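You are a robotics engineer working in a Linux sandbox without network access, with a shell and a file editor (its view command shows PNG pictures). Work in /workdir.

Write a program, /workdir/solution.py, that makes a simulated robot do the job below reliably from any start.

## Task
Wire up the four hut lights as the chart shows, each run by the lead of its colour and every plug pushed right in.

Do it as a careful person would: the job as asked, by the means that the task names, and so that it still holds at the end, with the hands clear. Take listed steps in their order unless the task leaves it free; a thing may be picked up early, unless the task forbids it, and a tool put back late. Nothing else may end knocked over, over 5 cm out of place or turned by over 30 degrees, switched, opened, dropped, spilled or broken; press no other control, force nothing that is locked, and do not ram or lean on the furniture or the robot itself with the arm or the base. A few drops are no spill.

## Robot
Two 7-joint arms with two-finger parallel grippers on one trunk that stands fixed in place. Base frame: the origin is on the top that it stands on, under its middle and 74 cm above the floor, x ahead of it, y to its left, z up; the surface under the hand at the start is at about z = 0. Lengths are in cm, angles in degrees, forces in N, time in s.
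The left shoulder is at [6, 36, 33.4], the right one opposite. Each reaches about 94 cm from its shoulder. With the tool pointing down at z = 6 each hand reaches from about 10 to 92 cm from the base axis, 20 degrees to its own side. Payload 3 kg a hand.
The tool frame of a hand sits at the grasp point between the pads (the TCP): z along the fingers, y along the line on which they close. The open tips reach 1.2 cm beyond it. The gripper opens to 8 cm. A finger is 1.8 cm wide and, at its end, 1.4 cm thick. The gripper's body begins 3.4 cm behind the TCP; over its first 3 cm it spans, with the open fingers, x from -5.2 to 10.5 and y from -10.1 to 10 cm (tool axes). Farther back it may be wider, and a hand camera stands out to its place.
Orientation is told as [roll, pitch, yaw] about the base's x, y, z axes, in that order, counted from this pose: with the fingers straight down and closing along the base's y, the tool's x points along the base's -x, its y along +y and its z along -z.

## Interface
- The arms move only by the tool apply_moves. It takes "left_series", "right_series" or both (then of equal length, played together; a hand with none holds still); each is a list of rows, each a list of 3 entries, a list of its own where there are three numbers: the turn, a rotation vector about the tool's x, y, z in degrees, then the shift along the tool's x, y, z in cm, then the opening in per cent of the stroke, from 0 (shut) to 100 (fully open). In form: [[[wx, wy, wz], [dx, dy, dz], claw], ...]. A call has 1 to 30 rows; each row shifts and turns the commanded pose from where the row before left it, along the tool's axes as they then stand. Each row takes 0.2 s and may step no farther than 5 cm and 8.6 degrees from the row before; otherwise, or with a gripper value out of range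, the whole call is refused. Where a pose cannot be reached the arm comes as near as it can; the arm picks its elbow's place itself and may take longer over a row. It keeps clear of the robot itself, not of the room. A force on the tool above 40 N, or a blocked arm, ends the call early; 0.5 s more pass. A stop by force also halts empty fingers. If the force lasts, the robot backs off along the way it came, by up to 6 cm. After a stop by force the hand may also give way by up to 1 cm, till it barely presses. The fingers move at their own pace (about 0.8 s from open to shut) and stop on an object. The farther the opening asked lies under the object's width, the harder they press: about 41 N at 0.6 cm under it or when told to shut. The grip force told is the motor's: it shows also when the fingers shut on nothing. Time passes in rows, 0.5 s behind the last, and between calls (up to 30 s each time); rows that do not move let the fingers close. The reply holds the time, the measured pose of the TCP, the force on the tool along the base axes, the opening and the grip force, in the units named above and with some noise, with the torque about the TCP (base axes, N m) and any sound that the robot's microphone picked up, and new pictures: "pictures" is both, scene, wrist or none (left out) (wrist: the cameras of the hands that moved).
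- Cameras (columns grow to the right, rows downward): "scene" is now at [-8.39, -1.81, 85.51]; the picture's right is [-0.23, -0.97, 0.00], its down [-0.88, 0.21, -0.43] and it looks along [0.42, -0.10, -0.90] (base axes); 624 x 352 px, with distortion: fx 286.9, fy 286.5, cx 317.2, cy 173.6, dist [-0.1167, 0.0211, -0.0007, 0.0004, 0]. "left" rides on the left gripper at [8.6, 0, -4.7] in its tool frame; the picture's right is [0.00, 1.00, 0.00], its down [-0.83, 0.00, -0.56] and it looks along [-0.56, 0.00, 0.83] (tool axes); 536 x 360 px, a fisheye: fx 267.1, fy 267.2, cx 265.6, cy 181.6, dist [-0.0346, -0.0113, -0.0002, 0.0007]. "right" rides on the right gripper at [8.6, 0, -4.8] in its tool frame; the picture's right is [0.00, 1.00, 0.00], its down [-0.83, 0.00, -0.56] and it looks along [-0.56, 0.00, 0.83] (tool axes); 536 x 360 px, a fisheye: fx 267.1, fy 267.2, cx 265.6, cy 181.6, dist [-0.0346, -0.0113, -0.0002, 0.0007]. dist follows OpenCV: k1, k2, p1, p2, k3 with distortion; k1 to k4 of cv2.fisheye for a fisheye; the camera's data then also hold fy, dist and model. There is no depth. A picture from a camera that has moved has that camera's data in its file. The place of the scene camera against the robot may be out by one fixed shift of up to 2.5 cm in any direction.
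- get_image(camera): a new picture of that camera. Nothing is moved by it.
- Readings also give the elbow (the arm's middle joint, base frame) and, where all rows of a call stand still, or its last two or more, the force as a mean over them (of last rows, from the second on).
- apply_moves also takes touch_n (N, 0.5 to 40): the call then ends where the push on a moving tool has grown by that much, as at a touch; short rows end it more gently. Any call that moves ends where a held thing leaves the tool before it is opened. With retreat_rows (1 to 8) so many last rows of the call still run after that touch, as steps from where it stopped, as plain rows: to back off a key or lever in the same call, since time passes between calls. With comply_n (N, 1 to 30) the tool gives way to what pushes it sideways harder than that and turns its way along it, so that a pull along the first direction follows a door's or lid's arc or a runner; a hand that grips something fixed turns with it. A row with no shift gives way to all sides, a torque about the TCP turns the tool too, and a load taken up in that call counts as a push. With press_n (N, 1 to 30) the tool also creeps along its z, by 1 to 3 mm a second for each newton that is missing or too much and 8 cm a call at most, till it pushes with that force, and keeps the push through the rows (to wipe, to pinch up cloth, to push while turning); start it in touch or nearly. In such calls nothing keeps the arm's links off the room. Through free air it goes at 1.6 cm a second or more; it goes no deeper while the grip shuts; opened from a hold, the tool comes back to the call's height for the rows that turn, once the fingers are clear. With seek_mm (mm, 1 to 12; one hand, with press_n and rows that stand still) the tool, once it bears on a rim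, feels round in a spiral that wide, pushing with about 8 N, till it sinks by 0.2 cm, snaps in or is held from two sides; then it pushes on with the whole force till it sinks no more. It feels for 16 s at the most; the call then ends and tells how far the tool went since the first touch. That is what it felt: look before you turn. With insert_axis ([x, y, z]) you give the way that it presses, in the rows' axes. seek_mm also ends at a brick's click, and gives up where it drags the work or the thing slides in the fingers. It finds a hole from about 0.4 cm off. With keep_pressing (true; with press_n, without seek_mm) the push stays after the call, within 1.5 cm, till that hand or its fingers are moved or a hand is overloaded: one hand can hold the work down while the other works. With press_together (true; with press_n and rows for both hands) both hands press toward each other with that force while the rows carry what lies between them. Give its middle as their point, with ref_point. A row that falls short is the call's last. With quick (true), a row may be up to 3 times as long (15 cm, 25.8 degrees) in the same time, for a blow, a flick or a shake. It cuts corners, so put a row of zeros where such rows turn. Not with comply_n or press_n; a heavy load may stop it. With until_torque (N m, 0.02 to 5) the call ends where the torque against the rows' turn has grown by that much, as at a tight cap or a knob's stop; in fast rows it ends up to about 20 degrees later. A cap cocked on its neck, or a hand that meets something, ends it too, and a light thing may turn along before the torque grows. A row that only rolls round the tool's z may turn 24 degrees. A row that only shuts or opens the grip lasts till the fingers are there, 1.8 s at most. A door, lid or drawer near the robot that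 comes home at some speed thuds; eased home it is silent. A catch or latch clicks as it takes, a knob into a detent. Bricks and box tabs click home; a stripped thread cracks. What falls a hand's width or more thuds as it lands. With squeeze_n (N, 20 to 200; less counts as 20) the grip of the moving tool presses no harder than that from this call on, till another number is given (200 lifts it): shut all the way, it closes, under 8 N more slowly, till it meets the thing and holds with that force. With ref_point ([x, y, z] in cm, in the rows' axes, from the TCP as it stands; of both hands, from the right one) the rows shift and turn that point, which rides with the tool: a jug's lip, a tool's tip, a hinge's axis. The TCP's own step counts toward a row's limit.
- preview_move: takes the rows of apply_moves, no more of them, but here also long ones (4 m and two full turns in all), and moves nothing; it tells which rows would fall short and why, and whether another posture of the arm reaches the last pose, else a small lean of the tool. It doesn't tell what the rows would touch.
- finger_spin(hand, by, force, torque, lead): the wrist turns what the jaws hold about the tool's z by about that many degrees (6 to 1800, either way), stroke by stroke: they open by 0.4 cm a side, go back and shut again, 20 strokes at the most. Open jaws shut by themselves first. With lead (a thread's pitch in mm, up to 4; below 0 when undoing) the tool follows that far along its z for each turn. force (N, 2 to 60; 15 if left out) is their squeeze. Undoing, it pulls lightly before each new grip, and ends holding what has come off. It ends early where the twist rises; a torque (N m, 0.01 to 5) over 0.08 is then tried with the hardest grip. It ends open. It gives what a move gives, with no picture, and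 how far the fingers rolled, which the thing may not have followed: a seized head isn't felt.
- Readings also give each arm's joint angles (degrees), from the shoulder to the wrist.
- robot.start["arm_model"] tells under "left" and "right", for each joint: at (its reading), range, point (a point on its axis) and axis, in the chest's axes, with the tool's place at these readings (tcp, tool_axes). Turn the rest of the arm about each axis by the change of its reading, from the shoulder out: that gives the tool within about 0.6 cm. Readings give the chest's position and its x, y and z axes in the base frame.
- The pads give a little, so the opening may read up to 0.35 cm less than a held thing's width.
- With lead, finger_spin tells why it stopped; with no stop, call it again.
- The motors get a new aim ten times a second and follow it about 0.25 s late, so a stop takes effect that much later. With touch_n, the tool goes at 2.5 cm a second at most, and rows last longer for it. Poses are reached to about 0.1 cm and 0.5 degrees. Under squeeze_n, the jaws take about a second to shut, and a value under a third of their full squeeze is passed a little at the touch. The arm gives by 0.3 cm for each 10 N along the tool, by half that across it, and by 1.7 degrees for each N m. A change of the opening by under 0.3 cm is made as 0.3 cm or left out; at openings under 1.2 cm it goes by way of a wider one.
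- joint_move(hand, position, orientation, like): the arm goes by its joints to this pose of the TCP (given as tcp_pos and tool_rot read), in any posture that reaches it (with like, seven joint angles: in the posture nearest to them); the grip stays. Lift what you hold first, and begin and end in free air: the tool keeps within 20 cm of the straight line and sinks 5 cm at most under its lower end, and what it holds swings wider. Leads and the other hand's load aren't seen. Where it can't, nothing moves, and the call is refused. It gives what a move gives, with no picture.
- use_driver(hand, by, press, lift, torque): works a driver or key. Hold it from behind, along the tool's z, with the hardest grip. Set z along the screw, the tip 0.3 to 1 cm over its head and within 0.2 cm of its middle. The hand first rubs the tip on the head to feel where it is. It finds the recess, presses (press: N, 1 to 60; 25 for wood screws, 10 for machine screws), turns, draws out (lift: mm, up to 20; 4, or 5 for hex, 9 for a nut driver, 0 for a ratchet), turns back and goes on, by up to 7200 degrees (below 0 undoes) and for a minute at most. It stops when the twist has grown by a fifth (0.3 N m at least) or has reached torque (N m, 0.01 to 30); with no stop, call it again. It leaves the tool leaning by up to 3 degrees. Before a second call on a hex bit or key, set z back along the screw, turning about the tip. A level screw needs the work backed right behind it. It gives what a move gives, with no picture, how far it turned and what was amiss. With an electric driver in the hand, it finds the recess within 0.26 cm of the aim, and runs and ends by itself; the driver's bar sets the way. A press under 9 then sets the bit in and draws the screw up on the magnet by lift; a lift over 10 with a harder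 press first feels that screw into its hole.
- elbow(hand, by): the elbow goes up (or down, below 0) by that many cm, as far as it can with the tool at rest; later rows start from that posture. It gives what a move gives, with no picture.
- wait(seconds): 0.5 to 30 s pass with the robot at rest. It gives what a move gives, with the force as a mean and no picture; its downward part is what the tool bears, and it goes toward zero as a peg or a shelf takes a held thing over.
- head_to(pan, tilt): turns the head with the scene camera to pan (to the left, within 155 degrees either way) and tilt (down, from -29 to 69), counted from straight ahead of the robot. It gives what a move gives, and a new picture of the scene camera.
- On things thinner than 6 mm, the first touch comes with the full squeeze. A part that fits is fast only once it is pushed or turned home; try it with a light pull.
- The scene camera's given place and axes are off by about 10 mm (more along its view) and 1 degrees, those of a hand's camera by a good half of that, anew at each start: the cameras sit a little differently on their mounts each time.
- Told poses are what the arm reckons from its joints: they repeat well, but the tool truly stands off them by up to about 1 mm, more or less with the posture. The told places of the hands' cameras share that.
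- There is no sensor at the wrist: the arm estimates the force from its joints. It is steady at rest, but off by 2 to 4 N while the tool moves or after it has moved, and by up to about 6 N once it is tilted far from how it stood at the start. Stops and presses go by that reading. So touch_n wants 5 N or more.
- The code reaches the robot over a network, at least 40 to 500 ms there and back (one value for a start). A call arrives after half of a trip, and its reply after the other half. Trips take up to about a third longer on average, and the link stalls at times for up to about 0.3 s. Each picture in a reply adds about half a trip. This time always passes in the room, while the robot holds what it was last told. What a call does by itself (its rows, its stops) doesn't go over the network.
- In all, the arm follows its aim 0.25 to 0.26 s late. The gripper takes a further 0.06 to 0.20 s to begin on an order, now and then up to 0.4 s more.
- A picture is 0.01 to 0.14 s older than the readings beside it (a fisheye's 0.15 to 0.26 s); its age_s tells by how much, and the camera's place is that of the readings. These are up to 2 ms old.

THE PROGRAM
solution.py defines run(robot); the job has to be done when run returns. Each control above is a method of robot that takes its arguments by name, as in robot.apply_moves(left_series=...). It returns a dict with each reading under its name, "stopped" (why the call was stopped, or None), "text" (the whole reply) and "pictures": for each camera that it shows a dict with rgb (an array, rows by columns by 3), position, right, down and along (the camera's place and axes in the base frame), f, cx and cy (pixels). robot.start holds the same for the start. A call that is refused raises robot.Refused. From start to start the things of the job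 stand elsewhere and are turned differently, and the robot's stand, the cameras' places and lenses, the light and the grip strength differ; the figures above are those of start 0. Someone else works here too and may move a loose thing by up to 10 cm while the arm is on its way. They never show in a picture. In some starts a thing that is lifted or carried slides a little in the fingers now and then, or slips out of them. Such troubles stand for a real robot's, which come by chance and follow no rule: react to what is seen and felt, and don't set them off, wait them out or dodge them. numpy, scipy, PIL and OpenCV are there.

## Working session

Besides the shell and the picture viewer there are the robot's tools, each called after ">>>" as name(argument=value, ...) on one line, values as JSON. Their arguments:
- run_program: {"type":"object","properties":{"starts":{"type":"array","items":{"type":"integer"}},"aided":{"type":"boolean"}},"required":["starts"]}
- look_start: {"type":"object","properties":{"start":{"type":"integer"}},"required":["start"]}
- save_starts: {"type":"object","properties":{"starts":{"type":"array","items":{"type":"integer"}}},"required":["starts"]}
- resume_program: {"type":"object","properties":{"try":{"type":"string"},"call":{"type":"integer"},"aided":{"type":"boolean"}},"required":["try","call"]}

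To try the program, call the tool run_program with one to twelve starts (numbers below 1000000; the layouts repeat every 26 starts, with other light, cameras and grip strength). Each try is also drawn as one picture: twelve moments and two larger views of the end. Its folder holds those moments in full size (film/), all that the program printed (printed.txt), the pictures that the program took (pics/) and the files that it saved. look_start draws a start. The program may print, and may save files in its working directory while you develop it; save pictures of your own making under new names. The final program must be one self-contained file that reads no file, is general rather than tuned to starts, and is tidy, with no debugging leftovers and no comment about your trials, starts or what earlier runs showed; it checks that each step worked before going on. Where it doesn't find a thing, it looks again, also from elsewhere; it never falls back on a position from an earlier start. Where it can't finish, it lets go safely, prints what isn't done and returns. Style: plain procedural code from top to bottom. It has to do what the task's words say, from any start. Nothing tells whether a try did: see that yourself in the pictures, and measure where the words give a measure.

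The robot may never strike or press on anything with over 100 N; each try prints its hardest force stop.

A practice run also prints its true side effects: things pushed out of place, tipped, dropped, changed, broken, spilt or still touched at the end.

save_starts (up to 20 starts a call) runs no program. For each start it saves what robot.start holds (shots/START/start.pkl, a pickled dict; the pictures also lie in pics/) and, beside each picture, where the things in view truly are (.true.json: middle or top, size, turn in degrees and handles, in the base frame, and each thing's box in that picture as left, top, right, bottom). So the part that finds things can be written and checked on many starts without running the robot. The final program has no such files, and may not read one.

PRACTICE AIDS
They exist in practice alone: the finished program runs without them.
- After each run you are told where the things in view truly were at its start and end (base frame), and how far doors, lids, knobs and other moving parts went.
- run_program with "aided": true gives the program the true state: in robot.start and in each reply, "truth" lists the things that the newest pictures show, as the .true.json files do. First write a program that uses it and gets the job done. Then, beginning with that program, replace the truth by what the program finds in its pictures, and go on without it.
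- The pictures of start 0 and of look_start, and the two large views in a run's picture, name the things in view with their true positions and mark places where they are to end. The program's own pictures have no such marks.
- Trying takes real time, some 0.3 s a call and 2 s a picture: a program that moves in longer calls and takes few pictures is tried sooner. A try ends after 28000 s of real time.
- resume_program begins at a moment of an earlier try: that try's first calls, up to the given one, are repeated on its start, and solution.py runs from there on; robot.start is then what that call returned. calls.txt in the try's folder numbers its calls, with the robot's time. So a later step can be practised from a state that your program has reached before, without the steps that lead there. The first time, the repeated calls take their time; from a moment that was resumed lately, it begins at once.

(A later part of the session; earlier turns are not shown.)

```bash
cd /workdir && cat src/p2_move.py src/p3_see.py
```

```text
# ---------------------------------------------------------------- moving

STILL = (np.zeros(3), np.zeros(3))


def note(reply):
    """Keep the readings of a reply."""
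    if "left_tcp_pos" in reply:
        world["reading"] = reply
    return reply


def reading(hand, name):
    return np.array(world["reading"][f"{hand}_{name}"], float)


def joints(hand):
    return reading(hand, "joint angles")


def finger_gap(hand):
    return float(reading(hand, "finger_gap"))


def tool_pose(hand):
    axes = Rotation.from_euler("xyz", reading(hand, "tool_rot"), degrees=True).as_matrix() @ TOOL_DOWN
    return reading(hand, "tcp_pos"), axes


def play(robot, hand, rows, **options):
    """Play rows of (turn, shift) with the opening that this hand was last given."""
    series = [[[float(v) for v in turn], [float(v) for v in shift], world["opening"][hand]] for turn, shift in rows]
    reply = note(robot.apply_moves(**{f"{hand}_series": series}, **options))
    if reply["stopped"]: dbg("stop", hand, reply["stopped"][:150])
    return reply


def set_fingers(robot, hand, gap):
    if world["opening"][hand] != gap / 0.08:
        world["opening"][hand] = gap / 0.08
        play(robot, hand, [STILL])


def glide(robot, hand, position, axes=None, step=2.0, **options):
    """Move the tool in a straight line; tells how far from its aim it ended."""
    start, now = tool_pose(hand)
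    turn = Rotation.from_matrix(now.T @ (now if axes is None else axes)).as_rotvec(degrees=True)
    count = int(min(30, max(np.linalg.norm(position - start) / step, np.linalg.norm(turn) / 6) + 1))
    rows = []
    for _ in range(count):
        rows.append((turn / count, now.T @ (position - start) / count))
        now = now @ Rotation.from_rotvec(turn / count, degrees=True).as_matrix()
    play(robot, hand, rows, **options)
    return np.linalg.norm(tool_pose(hand)[0] - position)


def is_at(hand, posture):
    """Whether the elbow and the tool stand as in this posture."""
    return abs(np.diff(link_frames(hand, [posture, joints(hand)])[1], axis=0)).max() < 4


def follow(robot, hand, route):
    """Take the arm through the postures of a route, in shorter moves where one is refused; ends where it can't go on."""
    route = list(route)
    while route:
        axes, origins = link_frames(hand, route[0])
        angles = Rotation.from_matrix(axes[0, 6] @ TOOL_DOWN).as_euler("xyz", degrees=True)
        try:
            reply = note(robot.joint_move(hand=hand, position=origins[0, 6].tolist(), orientation=angles.tolist(),
                                          like=route[0].tolist()))
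        except robot.Refused:
            dbg("refused", hand, joints(hand).round(), route[0].round(), clearances(hand, np.linspace(joints(hand), route[0], 9), 2, joints(OTHER[hand])).min(0)[:7].round(1))
            if np.linalg.norm(route[0] - joints(hand)) > 30:
                route.insert(0, (route[0] + joints(hand)) / 2)
                continue
            world["refused"][hand] = np.vstack([world["refused"][hand], route[0]])
            world["socket postures"].clear()
            return
        if reply["stopped"]:
            dbg("follow stopped", hand, route[0].round(), joints(hand), reply["stopped"])
            raise Setback(f"the {hand} arm was stopped on its way")
        if abs(joints(hand) - route.pop(0)).max() > 15:
            dbg("follow off", hand, joints(hand), len(route))
            return


def travel(robot, hand, goals, costs, leash=None):
    """Take the arm through free air to one of the goal postures."""
    for _ in range(5):
        if leash:
            path = plan_carry(hand, (joints(hand)[None], np.zeros(1)), (goals, costs), leash)
            route = None if path is None else carrying_route(hand, path)
        else:
            route = plan_travel(hand, joints(hand), goals, costs, finger_gap(hand), joints(OTHER[hand]))
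        if not route:
            dbg("no route", hand, joints(hand), len(goals), goals[:1].round(), joints(OTHER[hand]))
            break
        follow(robot, hand, route)
        if is_at(hand, route[-1]) and np.linalg.norm(tool_pose(hand)[0] - link_frames(hand, route[-1])[1][0, 6]) < 0.8:
            return
        costs = costs + 0.5 * (abs(goals - route[-1]).max(1) < 25)
    raise Setback(f"the {hand} arm found no way")


def park(robot, hand):
    if not is_at(hand, PARK[hand]):
        travel(robot, hand, PARK[hand][None], np.zeros(1))


def call_up(robot, hand):
    """Make this the working hand; the other one gets out of its way."""
    park(robot, OTHER[hand])
    world["hands"] = hand, OTHER[hand]


# ---------------------------------------------------------------- cameras

CAMERA_PLACE, CAMERA_SLANT = np.array([8.6, 0.0, -4.75]), 34.3
HUES = {"red": 0.0, "yellow": 48.0, "green": 140.0, "blue": 215.0}


def camera_view(picture, error=np.zeros(6)):
    """A picture with its camera shifted and turned by the error of its mount."""
    axes = np.array([picture["right"], picture["down"], picture["along"]], float)
    return dict(picture, place=picture["position"] + error[:3] @ axes,
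                axes=Rotation.from_rotvec(error[3:], degrees=True).as_matrix() @ axes)


def take_view(robot, hand):
    """A new picture; the arm rests a moment first, as a picture is older than the pose told with it."""
    note(robot.wait(seconds=0.5))
    picture = note(robot.get_image(camera=hand))["pictures"][hand]
    return camera_view(dict(picture, tool=(*tool_pose(hand), finger_gap(hand))), world["mount"][hand])


def lens(view, off_axis):
    """How far from the picture's middle, in focal lengths, a ray at this angle (radians) lands."""
    k = view["dist"]
    if view["model"] == "fisheye":
        return off_axis * np.polyval([k[3], k[2], k[1], k[0], 1], off_axis ** 2)
    slope = np.tan(np.minimum(off_axis, 1.2))
    return slope * np.polyval([k[4], k[1], k[0], 1], slope ** 2)


def to_pixels(view, points):
    local = (points - view["place"]) @ view["axes"].T
    across = np.hypot(local[..., 0], local[..., 1]) + 1e-9
    scale = lens(view, np.minimum(np.arctan2(across, local[..., 2]), 1.6)) / across
    return local[..., :2] * scale[..., None] * [view["f"], view["fy"]] + [view["cx"], view["cy"]]


def to_rays(view, pixels):
    flat = (pixels - np.array([view["cx"], view["cy"]])) / [view["f"], view["fy"]]
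    radius = np.linalg.norm(flat, axis=-1, keepdims=True) + 1e-9
    angles = np.linspace(0, 1.5, 600)
    angle = np.interp(radius, lens(view, angles), angles)
    return np.concatenate([flat / radius * np.sin(angle), np.cos(angle)], -1) @ view["axes"]


def sample(view, points, image=None, outside=0):
    """What the picture (or an image made from it) shows at a grid of points."""
    pixels = to_pixels(view, points).astype(np.float32)
    return cv2.remap(view["rgb"] if image is None else image, pixels[..., 0], pixels[..., 1], cv2.INTER_LINEAR,
                     borderValue=outside)


def level_grid(xs, ys, z):
    return np.stack(np.broadcast_arrays(xs[:, None], ys, z), -1)


def looking_pose(target, yaw, slant, distance):
    """The tool pose from which the hand's camera looks at target along yaw, slant degrees off straight down."""
    axes = tool_axes(yaw, slant - CAMERA_SLANT)
    sight = heading(yaw) * np.sin(np.radians(slant)) - UP * np.cos(np.radians(slant))
    return target - distance * sight - axes @ CAMERA_PLACE, axes


def look_at(robot, hand, target, yaw, slant, distance, leeway=1.0):
    """Take a picture of target from about this direction, wherever the arm is at ease."""
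    goals, costs = [], []
    for turn, tip, farther in ((0, 0, 0), (12, 0, 0), (-12, 0, 0), (0, -12, 2), (25, -6, 2), (-25, -6, 2),
                               (0, -20, 5), (45, -10, 3), (-45, -10, 3)):
        pose = looking_pose(target, yaw + turn * leeway, slant + tip * (slant > 15), distance + farther)
        if hand_room(*pose, finger_gap(hand)) > 3:
            postures, cost = good_postures(hand, [pose], finger_gap(hand))
            goals.append(postures)
            costs.append(cost + abs(turn) / 100 + abs(tip) / 60)
            if len(cost) and cost.min() < 0.2:
                break
    if not goals:
        raise Setback("no room to look")
    travel(robot, hand, np.vstack(goals), np.concatenate(costs))
    return take_view(robot, hand)


def mount_error(views):
    """The shift and turn of a hand's camera that make rays to the same features in several views meet."""
    sift, found = cv2.SIFT_create(1500, contrastThreshold=0.02, enable_precise_upscale=True), []
    for view in views:
        grey = cv2.resize(cv2.cvtColor(view["rgb"], cv2.COLOR_RGB2GRAY), None, fx=2, fy=2, interpolation=cv2.INTER_CUBIC)
        points, looks = sift.detectAndCompute(grey, None)
        pixels = np.array([point.pt for point in points]) / 2 - 0.25
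        found.append((to_rays(dict(view, axes=np.eye(3)), pixels), looks))
    pairs = []
    for i in range(len(views)):
        for j in range(i):
            for best, second in cv2.BFMatcher().knnMatch(found[i][1], found[j][1], k=2):
                one, two = found[i][0][best.queryIdx], found[j][0][best.trainIdx]
                if best.distance < 0.72 * second.distance and np.linalg.norm(one - two) > 0.012:
                    pairs.append((i, j, *one, *two))
    pairs = np.array(pairs).reshape(-1, 8)

    def misses(error, pairs):
        cameras = [camera_view(view, error) for view in views]
        places, axes = np.array([c["place"] for c in cameras]), np.array([c["axes"] for c in cameras])
        i, j = pairs[:, :2].astype(int).T
        one, two = np.einsum("ni,nij->nj", pairs[:, 2:5], axes[i]), np.einsum("ni,nij->nj", pairs[:, 5:], axes[j])
        across = np.cross(one, places[j] - places[i]), np.cross(two, places[j] - places[i])
        pixels = views[0]["f"] * (across[0] * two).sum(1) / np.sqrt((across[0] ** 2 + across[1] ** 2).sum(1) + 1e-9)
        return np.r_[pixels, 0.5 * error]

    error = np.zeros(6)
    for limit, scale in ((14, 3.0), (5, 1.0), (2, 0.4)):
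        near = pairs[abs(misses(error, pairs)[:-6]) < limit]
        error = least_squares(misses, error, loss="cauchy", f_scale=scale, args=(near,)).x
    dbg("mount", error.round(2), len(near), np.median(abs(misses(error, near))).round(2))
    return error if (abs(misses(error, near)) < 0.8).sum() > 80 and abs(error).max() < 3 else None
```

```bash
cd /workdir && cat src/p4_row.py src/p5_leads.py
```

```text
# ---------------------------------------------------------------- the row of boxes

def on_row(behind, along, z=0.0):
    """A point given from the foot of the dimmer's front: behind that front, along the row to the left, and up."""
    origin, yaw = world["row"]
    return origin + behind * heading(yaw) + along * heading(yaw + 90) + z * UP


def row_coordinates(points):
    origin, yaw = world["row"]
    return (points - origin) @ heading(yaw), (points - origin) @ heading(yaw + 90)


def at_socket(name, before=0.0):
    return on_row(-before, SOCKETS[name], SOCKET_HEIGHT)


def set_row(origin, yaw, doubt):
    """Place the row, and with it the chart behind it, the shelf above that and the walls."""
    def box(front, back, along, width, low, high):
        size = np.array([back - front, width, high - low]) + 2 * doubt
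        return block(on_row((front + back) / 2, along, (low + high) / 2), yaw, size)

    world["row"] = origin, yaw
    huts = [along for name, along in SOCKETS.items() if name.endswith("hut")]
    world["boxes"] = np.array([box(0, 6.5, 0, 20, -4, 5.4), box(0, 6.5, SOCKETS["cells"], 6.4, -4, 4)]
                              + [box(0, 6.5, along, 6.4, -4, 4) for along in huts]
                              + [box(0.3, 6.3, along, 7.2, 4, 11.4) for along in huts])
    room = [box(8.5, 99, ROW_END - 50, 100, -50, 13), box(12, 99, ROW_END - 50, 100, -50, 27),
            box(6, 99, 0, 400, 60, 200), box(32, 99, 0, 400, -50, 200), box(-200, 99, SIDE_WALL - 50, 100, -50, 200)]
    world["blocks"] = np.vstack([world["boxes"], room])


def spot_row(view):
    """Place the row roughly, by the huts' roofs in a picture of the scene camera; tells whether all four showed."""
    xs, ys = np.arange(15, 70, 0.4), np.arange(-75, 55, 0.4)
    top = sample(view, level_grid(xs, ys, 9.0)).astype(np.float32)
    white = np.median(top[top.any(-1)], axis=0)
    hue, strength, bright = cv2.split(cv2.cvtColor(top / white, cv2.COLOR_RGB2HSV))
    roofs = []
    for wanted in HUES.values():
        roof = (abs(wrap(hue - wanted)) < 25) & (strength > 0.4) & (bright > 0.1)
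        share = cv2.GaussianBlur(np.float32(roof), (0, 0), 6)
        i, j = np.unravel_index(share.argmax(), share.shape)
        roofs.append((xs[i], ys[j], 0.0))
    origin, yaw, misses = lay_row([SOCKETS[f"{colour} hut"] for colour in HUES], np.array(roofs))
    if misses.max() < 2.5:
        set_row(origin - 3.3 * heading(yaw), yaw, 2.0)
    return misses.max() < 2.5


def lay_row(alongs, places, weights=None):
    """Origin and yaw of the row that has these points at these distances along it, and how far each is off."""
    alongs = np.array(alongs)
    yaw = yaw_of(np.polyfit(alongs, places, 1, w=weights)[0]) - 90
    origins = (places - alongs[:, None] * heading(yaw + 90)) * [1, 1, 0]
    origin = np.average(origins, axis=0, weights=weights)
    return origin, yaw, np.linalg.norm(origins - origin, axis=1)


def socket_strength(view, places):
    """How much the picture at each place differs from a small upright ring around it."""
    tones = np.log(view["rgb"].astype(np.float32) + 12)

    def around(radius, count):
        return np.array([sample(view, places + radius * np.array([0, np.cos(a), np.sin(a)]), tones, (np.nan,) * 3)
                         for a in np.arange(count) * 2 * np.pi / count])

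    steps = around(0.65, 8) - around(0.15, 4).mean(0)
    return np.nan_to_num(np.sort((steps * unit(steps.mean(0) + 1e-6)).sum(-1), axis=0)[1])


def find_sockets(views):
    """Place the row exactly, by its sockets in several views; tells whether they showed."""
    step, (origin, yaw), alongs = 0.06, world["row"], np.array(list(SOCKETS.values()))
    xs, ys = origin[0] + np.arange(-6, 6, step), origin[1] + np.arange(-37, 41, step)
    grid = level_grid(xs, ys, SOCKET_HEIGHT)
    weights = np.array([(np.maximum((grid - v["place"])[..., 0], 1) / ((grid - v["place"]) ** 2).sum(-1)) ** 4
                        for v in views])
    strength = (np.array([socket_strength(view, grid) for view in views]) * weights).sum(0) / weights.sum(0)
    strength = cv2.GaussianBlur(np.float32(strength), (0, 0), 1.5)
    wide = np.sqrt(ndimage.maximum_filter(np.maximum(strength, 0), 5))
    best = 0, None
    for turn in np.arange(-4, 4, 0.2):
        cells = np.int32((origin + alongs[:, None] * heading(yaw + turn + 90) - grid[0, 0])[:, :2] / step)
        shifts = np.mgrid[-75:76:2, -90:91:2].reshape(2, -1).T
        tries = np.clip(cells + shifts[:, None], 6, np.array(wide.shape) - 7)
        score = wide[tries[..., 0], tries[..., 1]].sum(1)
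        best = max(best, (score.max(), tries[score.argmax()]), key=lambda pair: pair[0])
    places, peaks = [], []
    for i, j in best[1]:
        patch = strength[i - 6:i + 7, j - 6:j + 7]
        crest = np.maximum(patch - 0.6 * patch.max(), 0) + 1e-9
        places.append(np.average(grid[i - 6:i + 7, j - 6:j + 7].reshape(-1, 3), axis=0, weights=crest.ravel()))
        peaks.append(np.clip(patch.max(), 0.01, 0.5))
    origin, yaw, misses = lay_row(alongs, np.array(places), np.array(peaks))
    dbg("row", origin.round(2), round(yaw, 2), np.round(peaks, 2), misses.round(2))
    found = ((np.array(peaks) > 0.15) & (misses < 0.3)).sum() >= 6
    if found:
        set_row(origin, yaw, 0.0)
    return found


# ---------------------------------------------------------------- seeing the leads

BARE, UNSEEN, CELL = 0, 255, 0.125
MARK = {colour: number + 1 for number, colour in enumerate([*HUES, "black"])}
FAN = np.array([heading(angle)[:2] for angle in range(0, 360, 6)])


def hidden_pixels(view):
    """Where the picture shows the boxes, the robot's own parts or the rim of the lens."""
    hidden = np.zeros(view["rgb"].shape[:2], np.uint8)
    hidden[cv2.dilate(np.uint8(cv2.blur(view["rgb"], (5, 5)).max(-1) < 8), np.ones((15, 15))) > 0] = 1
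    lattice = np.mgrid[-1:1:2j, -1:1:5j, -1:1:2j].reshape(3, -1).T
    for box in world["boxes"]:
        corners = box[:3] + (lattice * (box[4:] + 0.25)) @ Rotation.from_euler("z", -box[3], degrees=True).as_matrix()
        corners[:, 2] = np.maximum(corners[:, 2], 0)
        if ((corners - view["place"]) @ view["axes"][2]).min() > 0:
            cv2.fillConvexPoly(hidden, cv2.convexHull(np.int32(to_pixels(view, corners))), 1)
    position, axes, gap = view["tool"]
    fingers = hand_balls(gap)[len(HAND_BALLS):]
    parts = np.vstack([np.c_[position + fingers[:, :3] @ axes.T, fingers[:, 3] + 0.45], POSTS + [0, 0, 0, 0.5]])
    for part in parts[(parts[:, :3] - view["place"]) @ view["axes"][2] > parts[:, 3]]:
        sight = unit(part[:3] - view["place"])
        across = unit(np.cross(sight, view["axes"][0] + view["axes"][1]))
        rim = part[:3] + part[3] * FAN @ [across, np.cross(sight, across)]
        cv2.fillConvexPoly(hidden, np.int32(to_pixels(view, rim)), 1)
    return hidden > 0


def mark_colours(view):
    """The view with a mark for each pixel: bare table, the colour of a lead, or unseen."""
    def blur(image, spread):
        return cv2.GaussianBlur(np.float32(image), (0, 0), spread)

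    hidden, rgb = hidden_pixels(view), blur(view["rgb"], 0.5)
    rays = to_rays(view, np.stack(np.meshgrid(np.arange(rgb.shape[1]), np.arange(rgb.shape[0])), -1))
    behind, along = row_coordinates(view["place"] + rays * view["place"][2] / np.maximum(-rays[..., 2:], 0.02))
    hidden |= (behind > np.where(along > ROW_END + 2, 16, 7)) | (along < SIDE_WALL + 1)
    pixels_per_cm = view["f"] / max(view["place"][2], 13)
    span = 2 * int(1.3 * pixels_per_cm) + 1
    filled = np.where(hidden[..., None], np.median(view["rgb"][~hidden], axis=0), view["rgb"])
    table = np.float32(cv2.medianBlur(np.uint8(filled), 2 * span + 1)) + 1
    for _ in range(2):
        loss = 1 - rgb / table
        bare = ~hidden & (cv2.dilate(np.uint8((loss.max(-1) > 0.4) | (np.ptp(loss, axis=-1) > 0.14)), np.ones((5, 5))) == 0)
        weight = blur(bare, 0.7 * pixels_per_cm)[..., None] + 0.02
        table = (blur(rgb * bare[..., None], 0.7 * pixels_per_cm) + 0.02 * table) / weight
    loss = (1 - rgb / table) * ~hidden[..., None]
    deepest = cv2.dilate(blur(loss.max(-1), 0.5), np.ones((7, 7)))
    tint = blur(loss, 1.3)
    hue = cv2.cvtColor(1 - tint, cv2.COLOR_RGB2HSV)[..., 0]
    marks = np.argmin([abs(wrap(hue - wanted)) for wanted in HUES.values()], axis=0) + 1
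    light = rgb.mean(-1) * ~hidden
    around = cv2.morphologyEx(light, cv2.MORPH_CLOSE, cv2.getStructuringElement(cv2.MORPH_ELLIPSE, (span, span)))
    grey = np.ptp(tint, axis=-1) < 0.21 * tint.max(-1)
    marks[grey] = np.where((deepest > 0.45) & (light < 0.7 * around), MARK["black"], BARE)[grey]
    marks[loss.max(-1) < np.clip(0.6 * deepest, 0.24, 0.48)] = BARE
    return dict(view, marks=np.uint8(np.where(hidden, UNSEEN, marks)))


def barrel_outline(view, middle, axis):
    """Pixels all round the outline of a plug's barrel."""
    side = unit(np.cross(axis, UP))
    ring = middle + PLUG_RADIUS * FAN[::2] @ [side, np.cross(side, axis)]
    centre = to_pixels(view, middle)
    rims = to_pixels(view, np.vstack([ring + BARREL_HALF * axis, ring - BARREL_HALF * axis])) - centre
    return centre + FAN * ((rims @ FAN.T).max(0) / np.maximum(FAN @ FAN.T, 1e-3)).min(1)[:, None]


def fit_plug(views, colour, middle, yaw, freedom):
    """Shift and turn a plug till its outline fits the views: its middle, its yaw and the share of outline that fits."""
    fields = []
    for view in views:
        own, scale = view["marks"] == MARK[colour], np.linalg.norm(middle - view["place"]) / view["f"]
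        outside = cv2.distanceTransform(np.uint8(~own & (view["marks"] != UNSEEN)), cv2.DIST_L2, 5)
        inside = cv2.distanceTransform(np.uint8(own), cv2.DIST_L2, 5)
        fields.append(cv2.GaussianBlur(outside - inside, (0, 0), 0.8) * scale)

    def outlines(change):
        change = change * freedom
        return [barrel_outline(view, middle + change[:3], heading(yaw + change[3]))[:, ::-1].T for view in views]

    def misses(change):
        gaps = [ndimage.map_coordinates(field, outline, order=1, mode="nearest")
                for field, outline in zip(fields, outlines(change))]
        return np.r_[np.concatenate(gaps), 0.08 * change]

    change = np.zeros(4)
    for scale in (0.3, 0.1):
        change = least_squares(lambda x: misses(x - 1), change + 1, loss="cauchy", f_scale=scale, diff_step=0.02,
                               max_nfev=25).x - 1
    seen = ndimage.map_coordinates(views[-1]["marks"], outlines(change)[-1], order=0, cval=UNSEEN) != UNSEEN
    fitting = (abs(misses(change)[-4 - len(FAN):-4]) < 0.2) & seen
    change = change * freedom
    return middle + change[:3], wrap(yaw + change[3]), fitting.sum() / max(seen.sum(), len(FAN) / 3)


def marks_in(view, points):
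    return ndimage.map_coordinates(view["marks"], to_pixels(view, points)[:, ::-1].T, order=0, cval=UNSEEN)


def on_map(table, values, points, outside):
    cells = np.atleast_2d(points - table["grid"][0, 0])[:, :2].T / CELL
    return ndimage.map_coordinates(values, cells, order=0, cval=outside).reshape(points.shape[:-1])


def marks_on(table, points):
    return on_map(table, table["marks"], points, UNSEEN)


def foreign(marks, colour):
    return (marks != BARE) & (marks != UNSEEN) & (marks != MARK[colour])


def patch(middle, yaw, along, across):
    """Points that fill a level rectangle, given by its ranges along yaw and across it."""
    steps = [np.linspace(low, high, int((high - low) / 0.15) + 1) for low, high in (along, across)]
    return middle + (steps[0][:, None, None] * heading(yaw) + steps[1][:, None] * heading(yaw + 90)).reshape(-1, 3)


def best_view(views, middle):
    """The view that shows a place from nearest, with least of it hidden."""
    around = patch(middle, 0, (-2, 2), (-2, 2))
    return min(views, key=lambda v: np.linalg.norm(v["place"] - middle) + 40 * (marks_in(v, around) == UNSEEN).mean())


def without_seated(view):
    """The view with the plugs that sit in sockets blanked out."""
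    marks = view["marks"].copy()
    for name in world["seated"]:
        for before in (BARREL_HALF, BARREL_HALF + 0.8):
            outline = np.int32(barrel_outline(view, at_socket(name, before), heading(world["row"][1])))
            cv2.fillPoly(marks, [outline], UNSEEN)
            cv2.polylines(marks, [outline], True, UNSEEN, 3)
    return dict(view, marks=marks)


def map_table(views):
    """The table from above, each place as the nearest view shows it, and the loose plugs on it."""
    views = [without_seated(view) for view in views]
    origin = world["row"][0]
    grid = level_grid(np.arange(3, origin[0] + 14, CELL), origin[1] + np.arange(SIDE_WALL, 78, CELL), 0.3)
    marks, nearest = np.full(grid.shape[:2], UNSEEN, np.uint8), np.full(grid.shape[:2], 52.0)
    for view in views:
        pixels = to_pixels(view, grid).astype(np.float32)
        shown = cv2.remap(view["marks"], pixels[..., 0], pixels[..., 1], cv2.INTER_NEAREST, borderValue=UNSEEN)
        distance = np.linalg.norm(grid - view["place"], axis=-1)
        better = (shown != UNSEEN) & (distance < nearest)
        marks[better], nearest[better] = shown[better], distance[better]
    crowding = {colour: cv2.GaussianBlur(np.float32(foreign(marks, colour)), (0, 0), 1.5 / CELL) for colour in MARK}
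    table = {"grid": grid, "marks": marks, "crowding": crowding, "views": views}
    table["plugs"] = [plug for colour in MARK for plug in find_plugs(table, colour)]
    return table


def plug_near(view, colour, middle):
    """The plug that best fits a blob in a view: its boot and cord tell which way its pin points."""
    def share(yaw, along, across):
        return (marks_in(view, patch(middle, yaw, along, across)) == MARK[colour]).mean()

    yaw = max(range(0, 180, 10), key=lambda yaw: share(yaw, (-2.1, 2.1), (-0.45, 0.45)))
    middle, yaw, fit = fit_plug([view], colour, middle, yaw, [1, 1, 0, 30])
    tails = [share(yaw + turn, (-3.4, -1.9), (-0.6, 0.6)) for turn in (0, 180)]
    barrel = marks_in(view, patch(middle, yaw, (-1.1, 1.1), (-0.5, 0.5)))
    return {"colour": colour, "middle": middle, "yaw": wrap(yaw + 180 * np.argmax(tails)), "view": view,
            "fit": fit * (barrel != BARE).mean() * (barrel != UNSEEN).mean(), "tail": min(np.ptp(tails), 0.25),
            "covered": foreign(barrel, colour).mean()}


def find_plugs(table, colour):
    """The loose plugs of one lead: blobs much thicker than a cord."""
    thick = cv2.GaussianBlur(np.float32(table["marks"] == MARK[colour]), (0, 0), 0.4 / CELL)
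    found, plugs = [], []
    while thick.max() > 0.65 and len(found) < 8:
        cell = np.unravel_index(thick.argmax(), thick.shape)
        blob = np.linalg.norm(table["grid"] - table["grid"][cell], axis=-1) < 1.8
        middle = table["grid"][blob & (thick > 0.6)].mean(0) * [1, 1, 0] + PLUG_RADIUS * UP
        thick[blob] = 0
        found.append(plug_near(best_view(table["views"], middle), colour, middle))
    for plug in sorted(found, key=lambda plug: -plug["fit"] - plug["tail"]):
        if plug["fit"] > 0.5 and all(box_distance(plug["middle"], plug_block(other)[None]) > 0.5 for other in plugs):
            plugs.append(plug)
    return plugs[:2 - len(seated_ends(colour))]


def plug_block(plug):
    return block(plug["middle"] - 0.2 * heading(plug["yaw"]), plug["yaw"], [4.0, 1.3, 1.4])


def seated_ends(colour):
    return [name for name in WIRING[colour] if name in world["seated"]]


def trace_cord(table, colour, ends):
    """Points on a lead's cord, the cord's direction at each, and the length of cord from each end to each point."""
    pixels = table["grid"][table["marks"] == MARK[colour]] * [1, 1, 0]
    points, yaws = [end * [1, 1, 0] for end in ends], [0.0] * len(ends)
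    for i in np.unique(np.round(pixels / 1.2), axis=0, return_index=True)[1]:
        near = pixels[np.linalg.norm(pixels - pixels[i], axis=1) < 1.0]
        if len(near) > 20:
            spread, axes = np.linalg.eigh(np.cov(near[:, :2].T))
            if spread[1] > 6 * spread[0]:
                points.append(near.mean(0))
                yaws.append(yaw_of(axes[:, 1]))
    points = np.array(points)
    hops = np.linalg.norm(points[:, None] - points, axis=-1) + 1e-3
    lengths = dijkstra(hops + 0.1 * np.maximum(hops - 2.5, 0) ** 2, indices=range(len(ends)))
    return points[len(ends):], np.array(yaws[len(ends):]), lengths[:, len(ends):]
```

```bash
cd /workdir && cat src/p6_choose.py
```

```text
# ---------------------------------------------------------------- choosing what to do

# Grips, each as the hand's turn off the lead's direction and the opening that this takes.
PLUG_GRIPS = (0, 2.4), (20, 3.3), (-20, 3.3), (40, 4.6), (-40, 4.6)
TOWING_GRIPS = PLUG_GRIPS + ((60, 5.0), (-60, 5.0), (90, 5.8))
CORD_GRIPS = (0, 1.6), (30, 2.6), (-30, 2.6), (50, 3.8), (-50, 3.8)
GRIP_GAP, HOVER, PUSH = 2.4, 5.0, 29

# For each tilt of the hand that puts a plug in, how far behind the barrel's middle the TCP lies.
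GRIP_BEHIND = {12: 0.45, 30: 0.72}


# The leads are wired from right to left. All but the first wait left of the row, side by side in lanes and with
# their near plugs in a staircase: these are the lanes, and how far along the row their far plugs lie.
ORDER = sorted(WIRING, key=lambda colour: max(SOCKETS[name] for name in WIRING[colour]))
LANES, DEPTHS = (-17.0, -6.0, 1.0, 8.0), (92, 99, 105, 111)


def free_sockets(colour):
    return [name for name in WIRING[colour] if name not in world["seated"]]


def cord_anchor(name):
    """Where the cord leaves a plug that sits in this socket."""
    return at_socket(name, BARREL_HALF - BOOT_END)


def tried(*tags, near=None):
    """How often a step with these tags has fallen short of seating a plug; only near these points, if any are given."""
    return sum((near is None or np.linalg.norm((near - place)[..., :2], axis=-1) < 2.5) * 1
               for done, place in world["tried"] if set(tags) <= done)


def unease(table, colour, points):
    """How awkward a plug would be to pick up at these points: by the row or the robot, far out, or among other leads."""
    behind, along = row_coordinates(points)
    apart = np.linalg.norm(points[..., None, :2] - [SHOULDER["left"][:2], SHOULDER["right"][:2], (0, 0)], axis=-1)
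    return (np.maximum(behind + 10.5, 0) / 2 * (along < 43) + np.maximum([24, 24, 19] - apart, 0).sum(-1) / 5
            + np.maximum(-22 - along, 0) / 15 + np.maximum(along - 54, 0) / 6
            + 5 * on_map(table, table["crowding"][colour], points, 0) + 0.7 * tried(colour, near=points))


def obstacles(table, but=None):
    """The plugs, seated and loose, as boxes."""
    seated = [block(at_socket(name, 2.3) - 1.3 * UP, world["row"][1], [4.6, 1.3, 4.0]) for name in world["seated"]]
    return seated + [plug_block(plug) for plug in table["plugs"] if plug is not but]


def tcp_height(tips, tilt):
    return tips + 1.2 * np.cos(np.radians(tilt)) + 0.9 * abs(np.sin(np.radians(tilt)))


def grip_poses(grip):
    """The tool's poses above a grip and at it; None where the hand has no room."""
    axes = tool_axes(grip["yaw"], grip["tilt"])
    position = grip["point"] + axes[:, 2] * (tcp_height(grip["tips"], grip["tilt"]) - grip["point"][2]) / axes[2, 2]
    poses = [(position - HOVER * axes[:, 2], axes), (position, axes)]
    return poses if all(hand_room(*pose, grip["gap"], grip["things"]) > 0.3 for pose in poses[::-1]) else None


def socket_poses(name, axes, held):
    """Tool poses above and before a socket, right before it and in it, for a plug whose middle is at held."""
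    home, back = at_socket(name, BARREL_HALF) - axes @ held, -heading(world["row"][1])
    return [(home + 2.6 * back + 2.5 * UP, axes), (home + 1.5 * back, axes), (home, axes)]


def in_hand(tilt, along=0.0):
    """A point on a held plug's axis, in the tool's frame."""
    return tool_axes(0, tilt).T @ [GRIP_BEHIND[tilt] + along, 0, -0.9]


def socket_postures(hand, name, tilt):
    """Postures from which a plug held at this tilt goes into a socket, and their costs."""
    if (hand, name, tilt) not in world["socket postures"]:
        goals, costs = [np.zeros((0, 7))], [np.zeros(0)]
        for roll in (0, -8, 8, -16, 16, -24):
            poses = socket_poses(name, tool_axes(world["row"][1], tilt, roll), in_hand(tilt))
            if hand_room(*poses[-1], GRIP_GAP) > -0.2:
                postures, cost = good_postures(hand, poses, GRIP_GAP)
                goals.append(postures)
                costs.append(cost + abs(roll) / 40)
        world["socket postures"][hand, name, tilt] = np.vstack(goals), np.concatenate(costs)
    return world["socket postures"][hand, name, tilt]


def leash_of(colour, held_end, used=0.0, track=()):
    """Where the lead is fast, how much cord is free from there, where that cord ends in the tool's frame, and its track."""
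    for name in seated_ends(colour):
        return cord_anchor(name), CORD_LENGTH - 2.5 - used, held_end, ()
    return np.zeros(3), 1000.0, held_end, track


def track_in(point, name):
    """Two points to pass on a long pull to a socket, which lay the cord well before the row."""
    start, end = row_coordinates(point)[1], max(SOCKETS[name] + 6, -12)
    return [on_row(-12, min(start - 15, 28)), on_row(-14, end)] if start > end + 20 else ()


def track_out(point, berth):
    """Two points to pass on the pull to a berth: between the row's end and the left arm's foot, then into the lane."""
    (behind, along), lane = row_coordinates(point), row_coordinates(berth)[0]
    along = max(along + 4, ROW_END)
    return [on_row(np.clip(behind + lane / 3, -10.5, -7.5), along), on_row(max(lane - 3, -11), along + 20)]


def plugging_cost(table, plug, name):
    """What putting this plug into this socket does to the lead's other end, or to the plugs that its loop will cover."""
    colour, alongs = plug["colour"], [SOCKETS[end] for end in WIRING[plug["colour"]]]
    others = [other for other in table["plugs"] if other is not plug]
    if seated_ends(colour):
        return 0.25 * sum(min(alongs) - 3 < row_coordinates(other["middle"])[1] < max(alongs) + 3 for other in others)
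    twisted = (SOCKETS[name] > np.mean(alongs)) != (plug["yaw"] > world["row"][1])
    for mate in (other for other in others if other["colour"] == colour):
        cord = (mate["middle"] - cord_anchor(name)) * [1, 1, 0]
        slack = CORD_LENGTH - np.linalg.norm(cord)
        moved = mate["middle"] + unit(cord) * min(slack, 0.4 * slack)
        worse = unease(table, colour, moved) - unease(table, colour, mate["middle"])
        return 4.0 * twisted + max(slack, 0) / 20 + max(-slack, 0) / 50 + 0.6 * worse
    return 4.0 * twisted + 0.5


def plugging_ideas(table, plug):
    """Ways to pick a plug up as it lies and put it in; the tips stay above any other cord that lies beside it."""
    colour, things = plug["colour"], obstacles(table, plug)
    costs = {name: plugging_cost(table, plug, name) for name in free_sockets(colour)}
    for (turn, gap), tilt in itertools.product(PLUG_GRIPS, GRIP_BEHIND):
        yaw, reach = plug["yaw"] + turn, gap / 2 + 1.7
        beside = foreign(marks_on(table, patch(plug["middle"], yaw, (-1.8, 1.0), (-reach, reach))), colour).sum() > 3
        tips = 0.33 if beside else 0.12
        back = GRIP_BEHIND[tilt] - (tcp_height(tips, tilt) - PLUG_RADIUS) * np.tan(np.radians(tilt))
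        grip = {"plug": plug, "part": "plug", "point": plug["middle"] - back * heading(plug["yaw"]), "back": back,
                "yaw": yaw, "tilt": tilt, "gap": gap, "tips": tips, "things": things, "widths": (1.0, 1.4)}
        for name, hand in itertools.product(costs, HANDS):
            cost = (costs[name] + abs(turn) / 80 + 0.3 * beside + 0.1 * (tilt > 12) + 12 * plug["covered"]
                    + 0.4 * tried(name, hand, tilt) + tried(colour, "plug", near=plug["middle"]))
            yield {"cost": cost, "grip": grip, "hand": hand, "socket": name,
                   "leash": leash_of(colour, in_hand(tilt, BOOT_END), track=track_in(plug["middle"], name))}


def landings(table, plugs, point, trails):
    """The best few places to draw a point of a lead to, with their costs; trails are the lengths from it to the plugs."""
    colour = plugs[0]["colour"]
    spots = on_row(*(-np.mgrid[10:23:2, -54:28:3].reshape(2, -1, 1)), point[2])
    anchor, length, *_ = leash_of(colour, None, trails[0])
    way = np.linalg.norm(spots - point, axis=1)
    costs = way / 80 + 99 * ((way < 6) | (np.linalg.norm(spots - anchor, axis=1) > length - 2))
    others = np.array([other["middle"] for other in table["plugs"] if other["colour"] != colour]).reshape(-1, 3)
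    costs += 0.3 * unease(table, colour, spots)
    for plug, trail in zip(plugs, trails):
        middles = np.tile(plug["middle"], (len(spots), 1))
        for share in np.linspace(0, 1, 20):
            pull = (point + share * (spots - point) - middles) * [1, 1, 0] + 1e-6
            middles += unit(pull) * np.maximum(np.linalg.norm(pull, axis=1, keepdims=True) - trail, 0)
        pushed = np.linalg.norm(point - plug["middle"]) - np.linalg.norm(spots - middles, axis=1)
        freed = np.minimum(np.linalg.norm(middles - plug["middle"], axis=1) / 6, 1)
        costs += (unease(table, colour, middles) - unease(table, colour, plug["middle"]) + np.maximum(pushed, 0) / 8
                  - freed * min(12 * plug["covered"] + 2 * (not plug["fit"]), 3))
        apart = np.linalg.norm(np.linspace(spots, middles, 25)[:, :, None] - others, axis=-1).min(0)
        costs += np.maximum(1 - apart / (4 if trail else 8), 0).sum(1)
    best = []
    for i in np.argsort(costs):
        if len(best) < 4 and costs[i] < 9 and all(np.linalg.norm(spots[i] - spot) > 7 for _, spot in best):
            best.append((costs[i], spots[i]))
    return best


def towing_holds(table, plugs):
    """The places on a lead to draw it by: part, plug, point, the lead's direction there, lengths to the plugs, cost."""
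    for plug in (plug for plug in plugs if plug["fit"]):
        trails = [(np.linalg.norm(other["middle"] - plug["middle"]) + CORD_LENGTH + 4) / 2 * (other is not plug)
                  for other in plugs]
        yield "plug", plug, plug["middle"], plug["yaw"], trails, 12 * plug["covered"]
    points, yaws, lengths = trace_cord(table, plugs[0]["colour"], [plug["middle"] for plug in plugs])
    for point, yaw, trails in zip(points, yaws, lengths.T):
        if 4.5 < trails.min() < 36:
            yield "cord", plugs[trails.argmin()], point, yaw, np.minimum(trails, CORD_LENGTH), 0.9


def towing_ideas(table, plugs, berth=None):
    """Ways to draw a lead, by a plug or by its cord, to its berth or else to where its plugs are easier to pick up."""
    colour = plugs[0]["colour"]
    for part, plug, point, along, trails, risk in towing_holds(table, plugs):
        if berth is None:
            spots = landings(table, plugs, point, trails)
        elif plug is max(plugs, key=lambda plug: plug["middle"][1]) and min(trails) < 20:
            spots = [(min(trails) / 20, berth - min(trails) * heading(world["row"][1] + 90) + point[2] * UP)]
        else:
            continue
        things = obstacles(table, plug if part == "plug" else None)
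        leash = leash_of(colour, np.zeros(3), trails[0], () if berth is None else track_out(point, berth))
        risk += 1.2 + 0.3 * tried(colour, "tow") + tried(colour, part, "tow", near=point)
        for turn, gap in TOWING_GRIPS if part == "plug" else CORD_GRIPS:
            under = marks_on(table, patch(point, along + turn, (-1.0, 1.0), (-gap / 2 - 1.6, gap / 2 + 1.6)))
            beside = foreign(under, colour).sum() > 2
            if part == "cord" and (beside or (under == MARK[colour]).mean() > 0.2):
                continue
            for yaw, tilt in itertools.product((along + turn, along + turn + 180), (8, 30, -12)):
                grip = {"plug": plug, "part": part, "point": point, "back": 0.0, "yaw": yaw, "tilt": tilt, "gap": gap,
                        "tips": 0.33 if part == "plug" else -0.05, "things": things,
                        "widths": (0.9, 4.8) if part == "plug" else (0.05, 0.6)}
                for (cost, spot), hand in itertools.product(spots, HANDS):
                    cost += risk + abs(turn) / 100 + abs(tilt - 8) / 150 + 0.2 * beside
                    yield {"cost": cost, "grip": grip, "hand": hand, "socket": None, "spot": spot, "far": berth is not None, "leash": leash}


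def drop_of(idea):
    """Where a tow lets go, and the postures for it: the hand turns with the cord as far as the arm can."""
    grip = idea["grip"]
    ends = [cord_anchor(name) - 14 * heading(world["row"][1]) for name in seated_ends(grip["plug"]["colour"])]
    ends += [grip["point"]] * idea["far"]
    swing = sum(wrap(yaw_of(idea["spot"] - end) - grip["plug"]["yaw"]) for end in ends if grip["part"] == "plug")
    aslant = wrap(2 * (grip["plug"]["yaw"] - grip["yaw"])) / 2 * (grip["gap"] < 5.5 and grip["part"] == "plug")
    for share in (1, 0.5, 0):
        poses = grip_poses(dict(grip, point=idea["spot"], yaw=grip["yaw"] + share * (swing + aslant), tips=grip["tips"] + 0.35))
        goals = poses and good_postures(idea["hand"], poses, grip["gap"])
        if goals and len(goals[1]):
            return poses, goals
    return None, ((), ())


def with_postures(idea):
    """The idea with the arm's postures at both ends and what they cost; None if the arm can't take them."""
    grip, hand = idea["grip"], idea["hand"]
    if "poses" not in grip:
        grip["poses"] = grip_poses(grip)
    if not grip["poses"] or (idea["socket"] and not len(socket_postures(hand, idea["socket"], grip["tilt"])[1])):
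        return None
    if hand not in grip:
        grip[hand] = good_postures(hand, grip["poses"], grip["gap"])
    if not len(grip[hand][1]):
        return None
    drop, goals = (None, socket_postures(hand, idea["socket"], grip["tilt"])) if idea["socket"] else drop_of(idea)
    if not len(goals[1]):
        return None
    costs = grip[hand][1] + (np.linalg.norm(grip[hand][0][:, None] - goals[0], axis=-1) / 400 + goals[1]).min(1)
    return dict(idea, drop=drop, goals=goals, starts=(grip[hand][0], costs),
                cost=idea["cost"] + costs.min() + 0.25 * (hand != world["hands"][0]))


def with_route(way):
    """The way with one posture to start from, if the arm can get there and carry the lead on from there; else None."""
    hand, grip, (postures, costs) = way["hand"], way["grip"], way["starts"]
    limit = costs.min() + 1.3
    for _ in range(2):
        near = costs < limit
        path = plan_carry(hand, (postures[near], costs[near]), way["goals"], way["leash"]) if near.any() else None
        if path is None:
            dbg("no carry")
            break
        if plan_travel(hand, joints(hand), path[:1], np.zeros(1), grip["gap"], PARK[OTHER[hand]], 4):
            return dict(way, start=path[0])
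        costs = costs + 9 * (abs(postures - path[0]).max(1) < 40)
    return None


def unseen_plug(table, colour):
    """A stand-in for a plug that no view shows: the far end of what shows of its cord."""
    known = [plug["middle"] for plug in table["plugs"] if plug["colour"] == colour]
    known += [cord_anchor(name) for name in seated_ends(colour)] + [on_row(-15, 0)]
    points, _, (lengths,) = trace_cord(table, colour, known[:1])
    if not (lengths < 60).any():
        return []
    end = points[np.where(lengths < 60, lengths, 0).argmax()]
    return [{"colour": colour, "middle": end + PLUG_RADIUS * UP, "yaw": 0.0, "fit": 0, "covered": 0}]


def share_out_berths(table):
    """Where each waiting lead's far plug is to lie: in lanes that keep the order in which the leads lie now."""
    def depth(colour):
        behind, along = row_coordinates(table["grid"][table["marks"] == MARK[colour]])
        return np.median(np.r_[behind[along > 5], -15])

    lanes = ORDER[1:2] + sorted(ORDER[2:], key=depth)
    return {colour: on_row(LANES[lanes.index(colour)], along) for colour, along in zip(ORDER[1:], DEPTHS)}


def in_the_way(table, colour):
    """Whether a lead lies before the row, or has at least not been drawn away from it."""
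    plugs = [plug for plug in table["plugs"] if plug["colour"] == colour]
    alongs = [row_coordinates(plug["middle"])[1] for plug in plugs]
    return bool(plugs) and (min(alongs) < ROW_END - 4 or (max(alongs) < 55 and all(plug["yaw"] > 0 for plug in plugs)))


def tasks(table):
    """What there is to do, as (extra cost, colour, berth): finish a lead, clear the table, then begin the next one."""
    begun = [colour for colour in ORDER if len(seated_ends(colour)) == 1]
    loose = [colour for colour in ORDER if not seated_ends(colour)]
    astray = [colour for colour in loose[1:] if in_the_way(table, colour)]
    for colour in begun:
        yield 0.0, colour, None
    for colour in astray:
        berth = world["berths"][colour]
        yield 8.0 * bool(begun) + (LANES[-1] - row_coordinates(berth)[0]) / 20, colour, berth
    for place, colour in enumerate(loose):
        wait = min(place, 1) * (6.0 if loose[0] in ORDER[:2] else 2.0)
        yield 8.0 * bool(begun) + 9.0 * bool(astray) + wait * (colour not in astray), colour, None


def ideas_for(table, colour, berth):
    plugs = [plug for plug in table["plugs"] if plug["colour"] == colour]
    ideas = [idea for plug in plugs if berth is None for idea in plugging_ideas(table, plug)]
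    if len(plugs) < len(free_sockets(colour)):
        plugs += unseen_plug(table, colour)
    return ideas + (list(towing_ideas(table, plugs, berth)) if plugs else [])


def choose_step(table):
    """The cheapest next step. Ideas are worked out best first, and only as far as it takes to tell."""
    numbers, routes = itertools.count(), 0
    queue = sorted((extra - 3, next(numbers), {"task": task, "extra": extra}) for extra, *task in tasks(table))
    while queue and routes < 12:
        _, number, idea = heapq.heappop(queue)
        if "task" in idea:
            for new in ideas_for(table, *idea["task"]):
                new["cost"] += idea["extra"]
                heapq.heappush(queue, (new["cost"] + 0.8, next(numbers), new))
        elif "starts" not in idea:
            way = with_postures(idea)
            if way:
                heapq.heappush(queue, (way["cost"], number, way))
        elif len(idea["grip"][idea["hand"]][1]):
            way, routes = with_route(idea), routes + 1
            if way:
                return way
            dbg("no route for", idea["grip"]["plug"]["colour"], idea["hand"], idea["socket"], idea["grip"]["point"], round(idea["grip"]["yaw"]), idea["grip"]["tilt"])
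            idea["grip"][idea["hand"]] = (), ()
    return None
```

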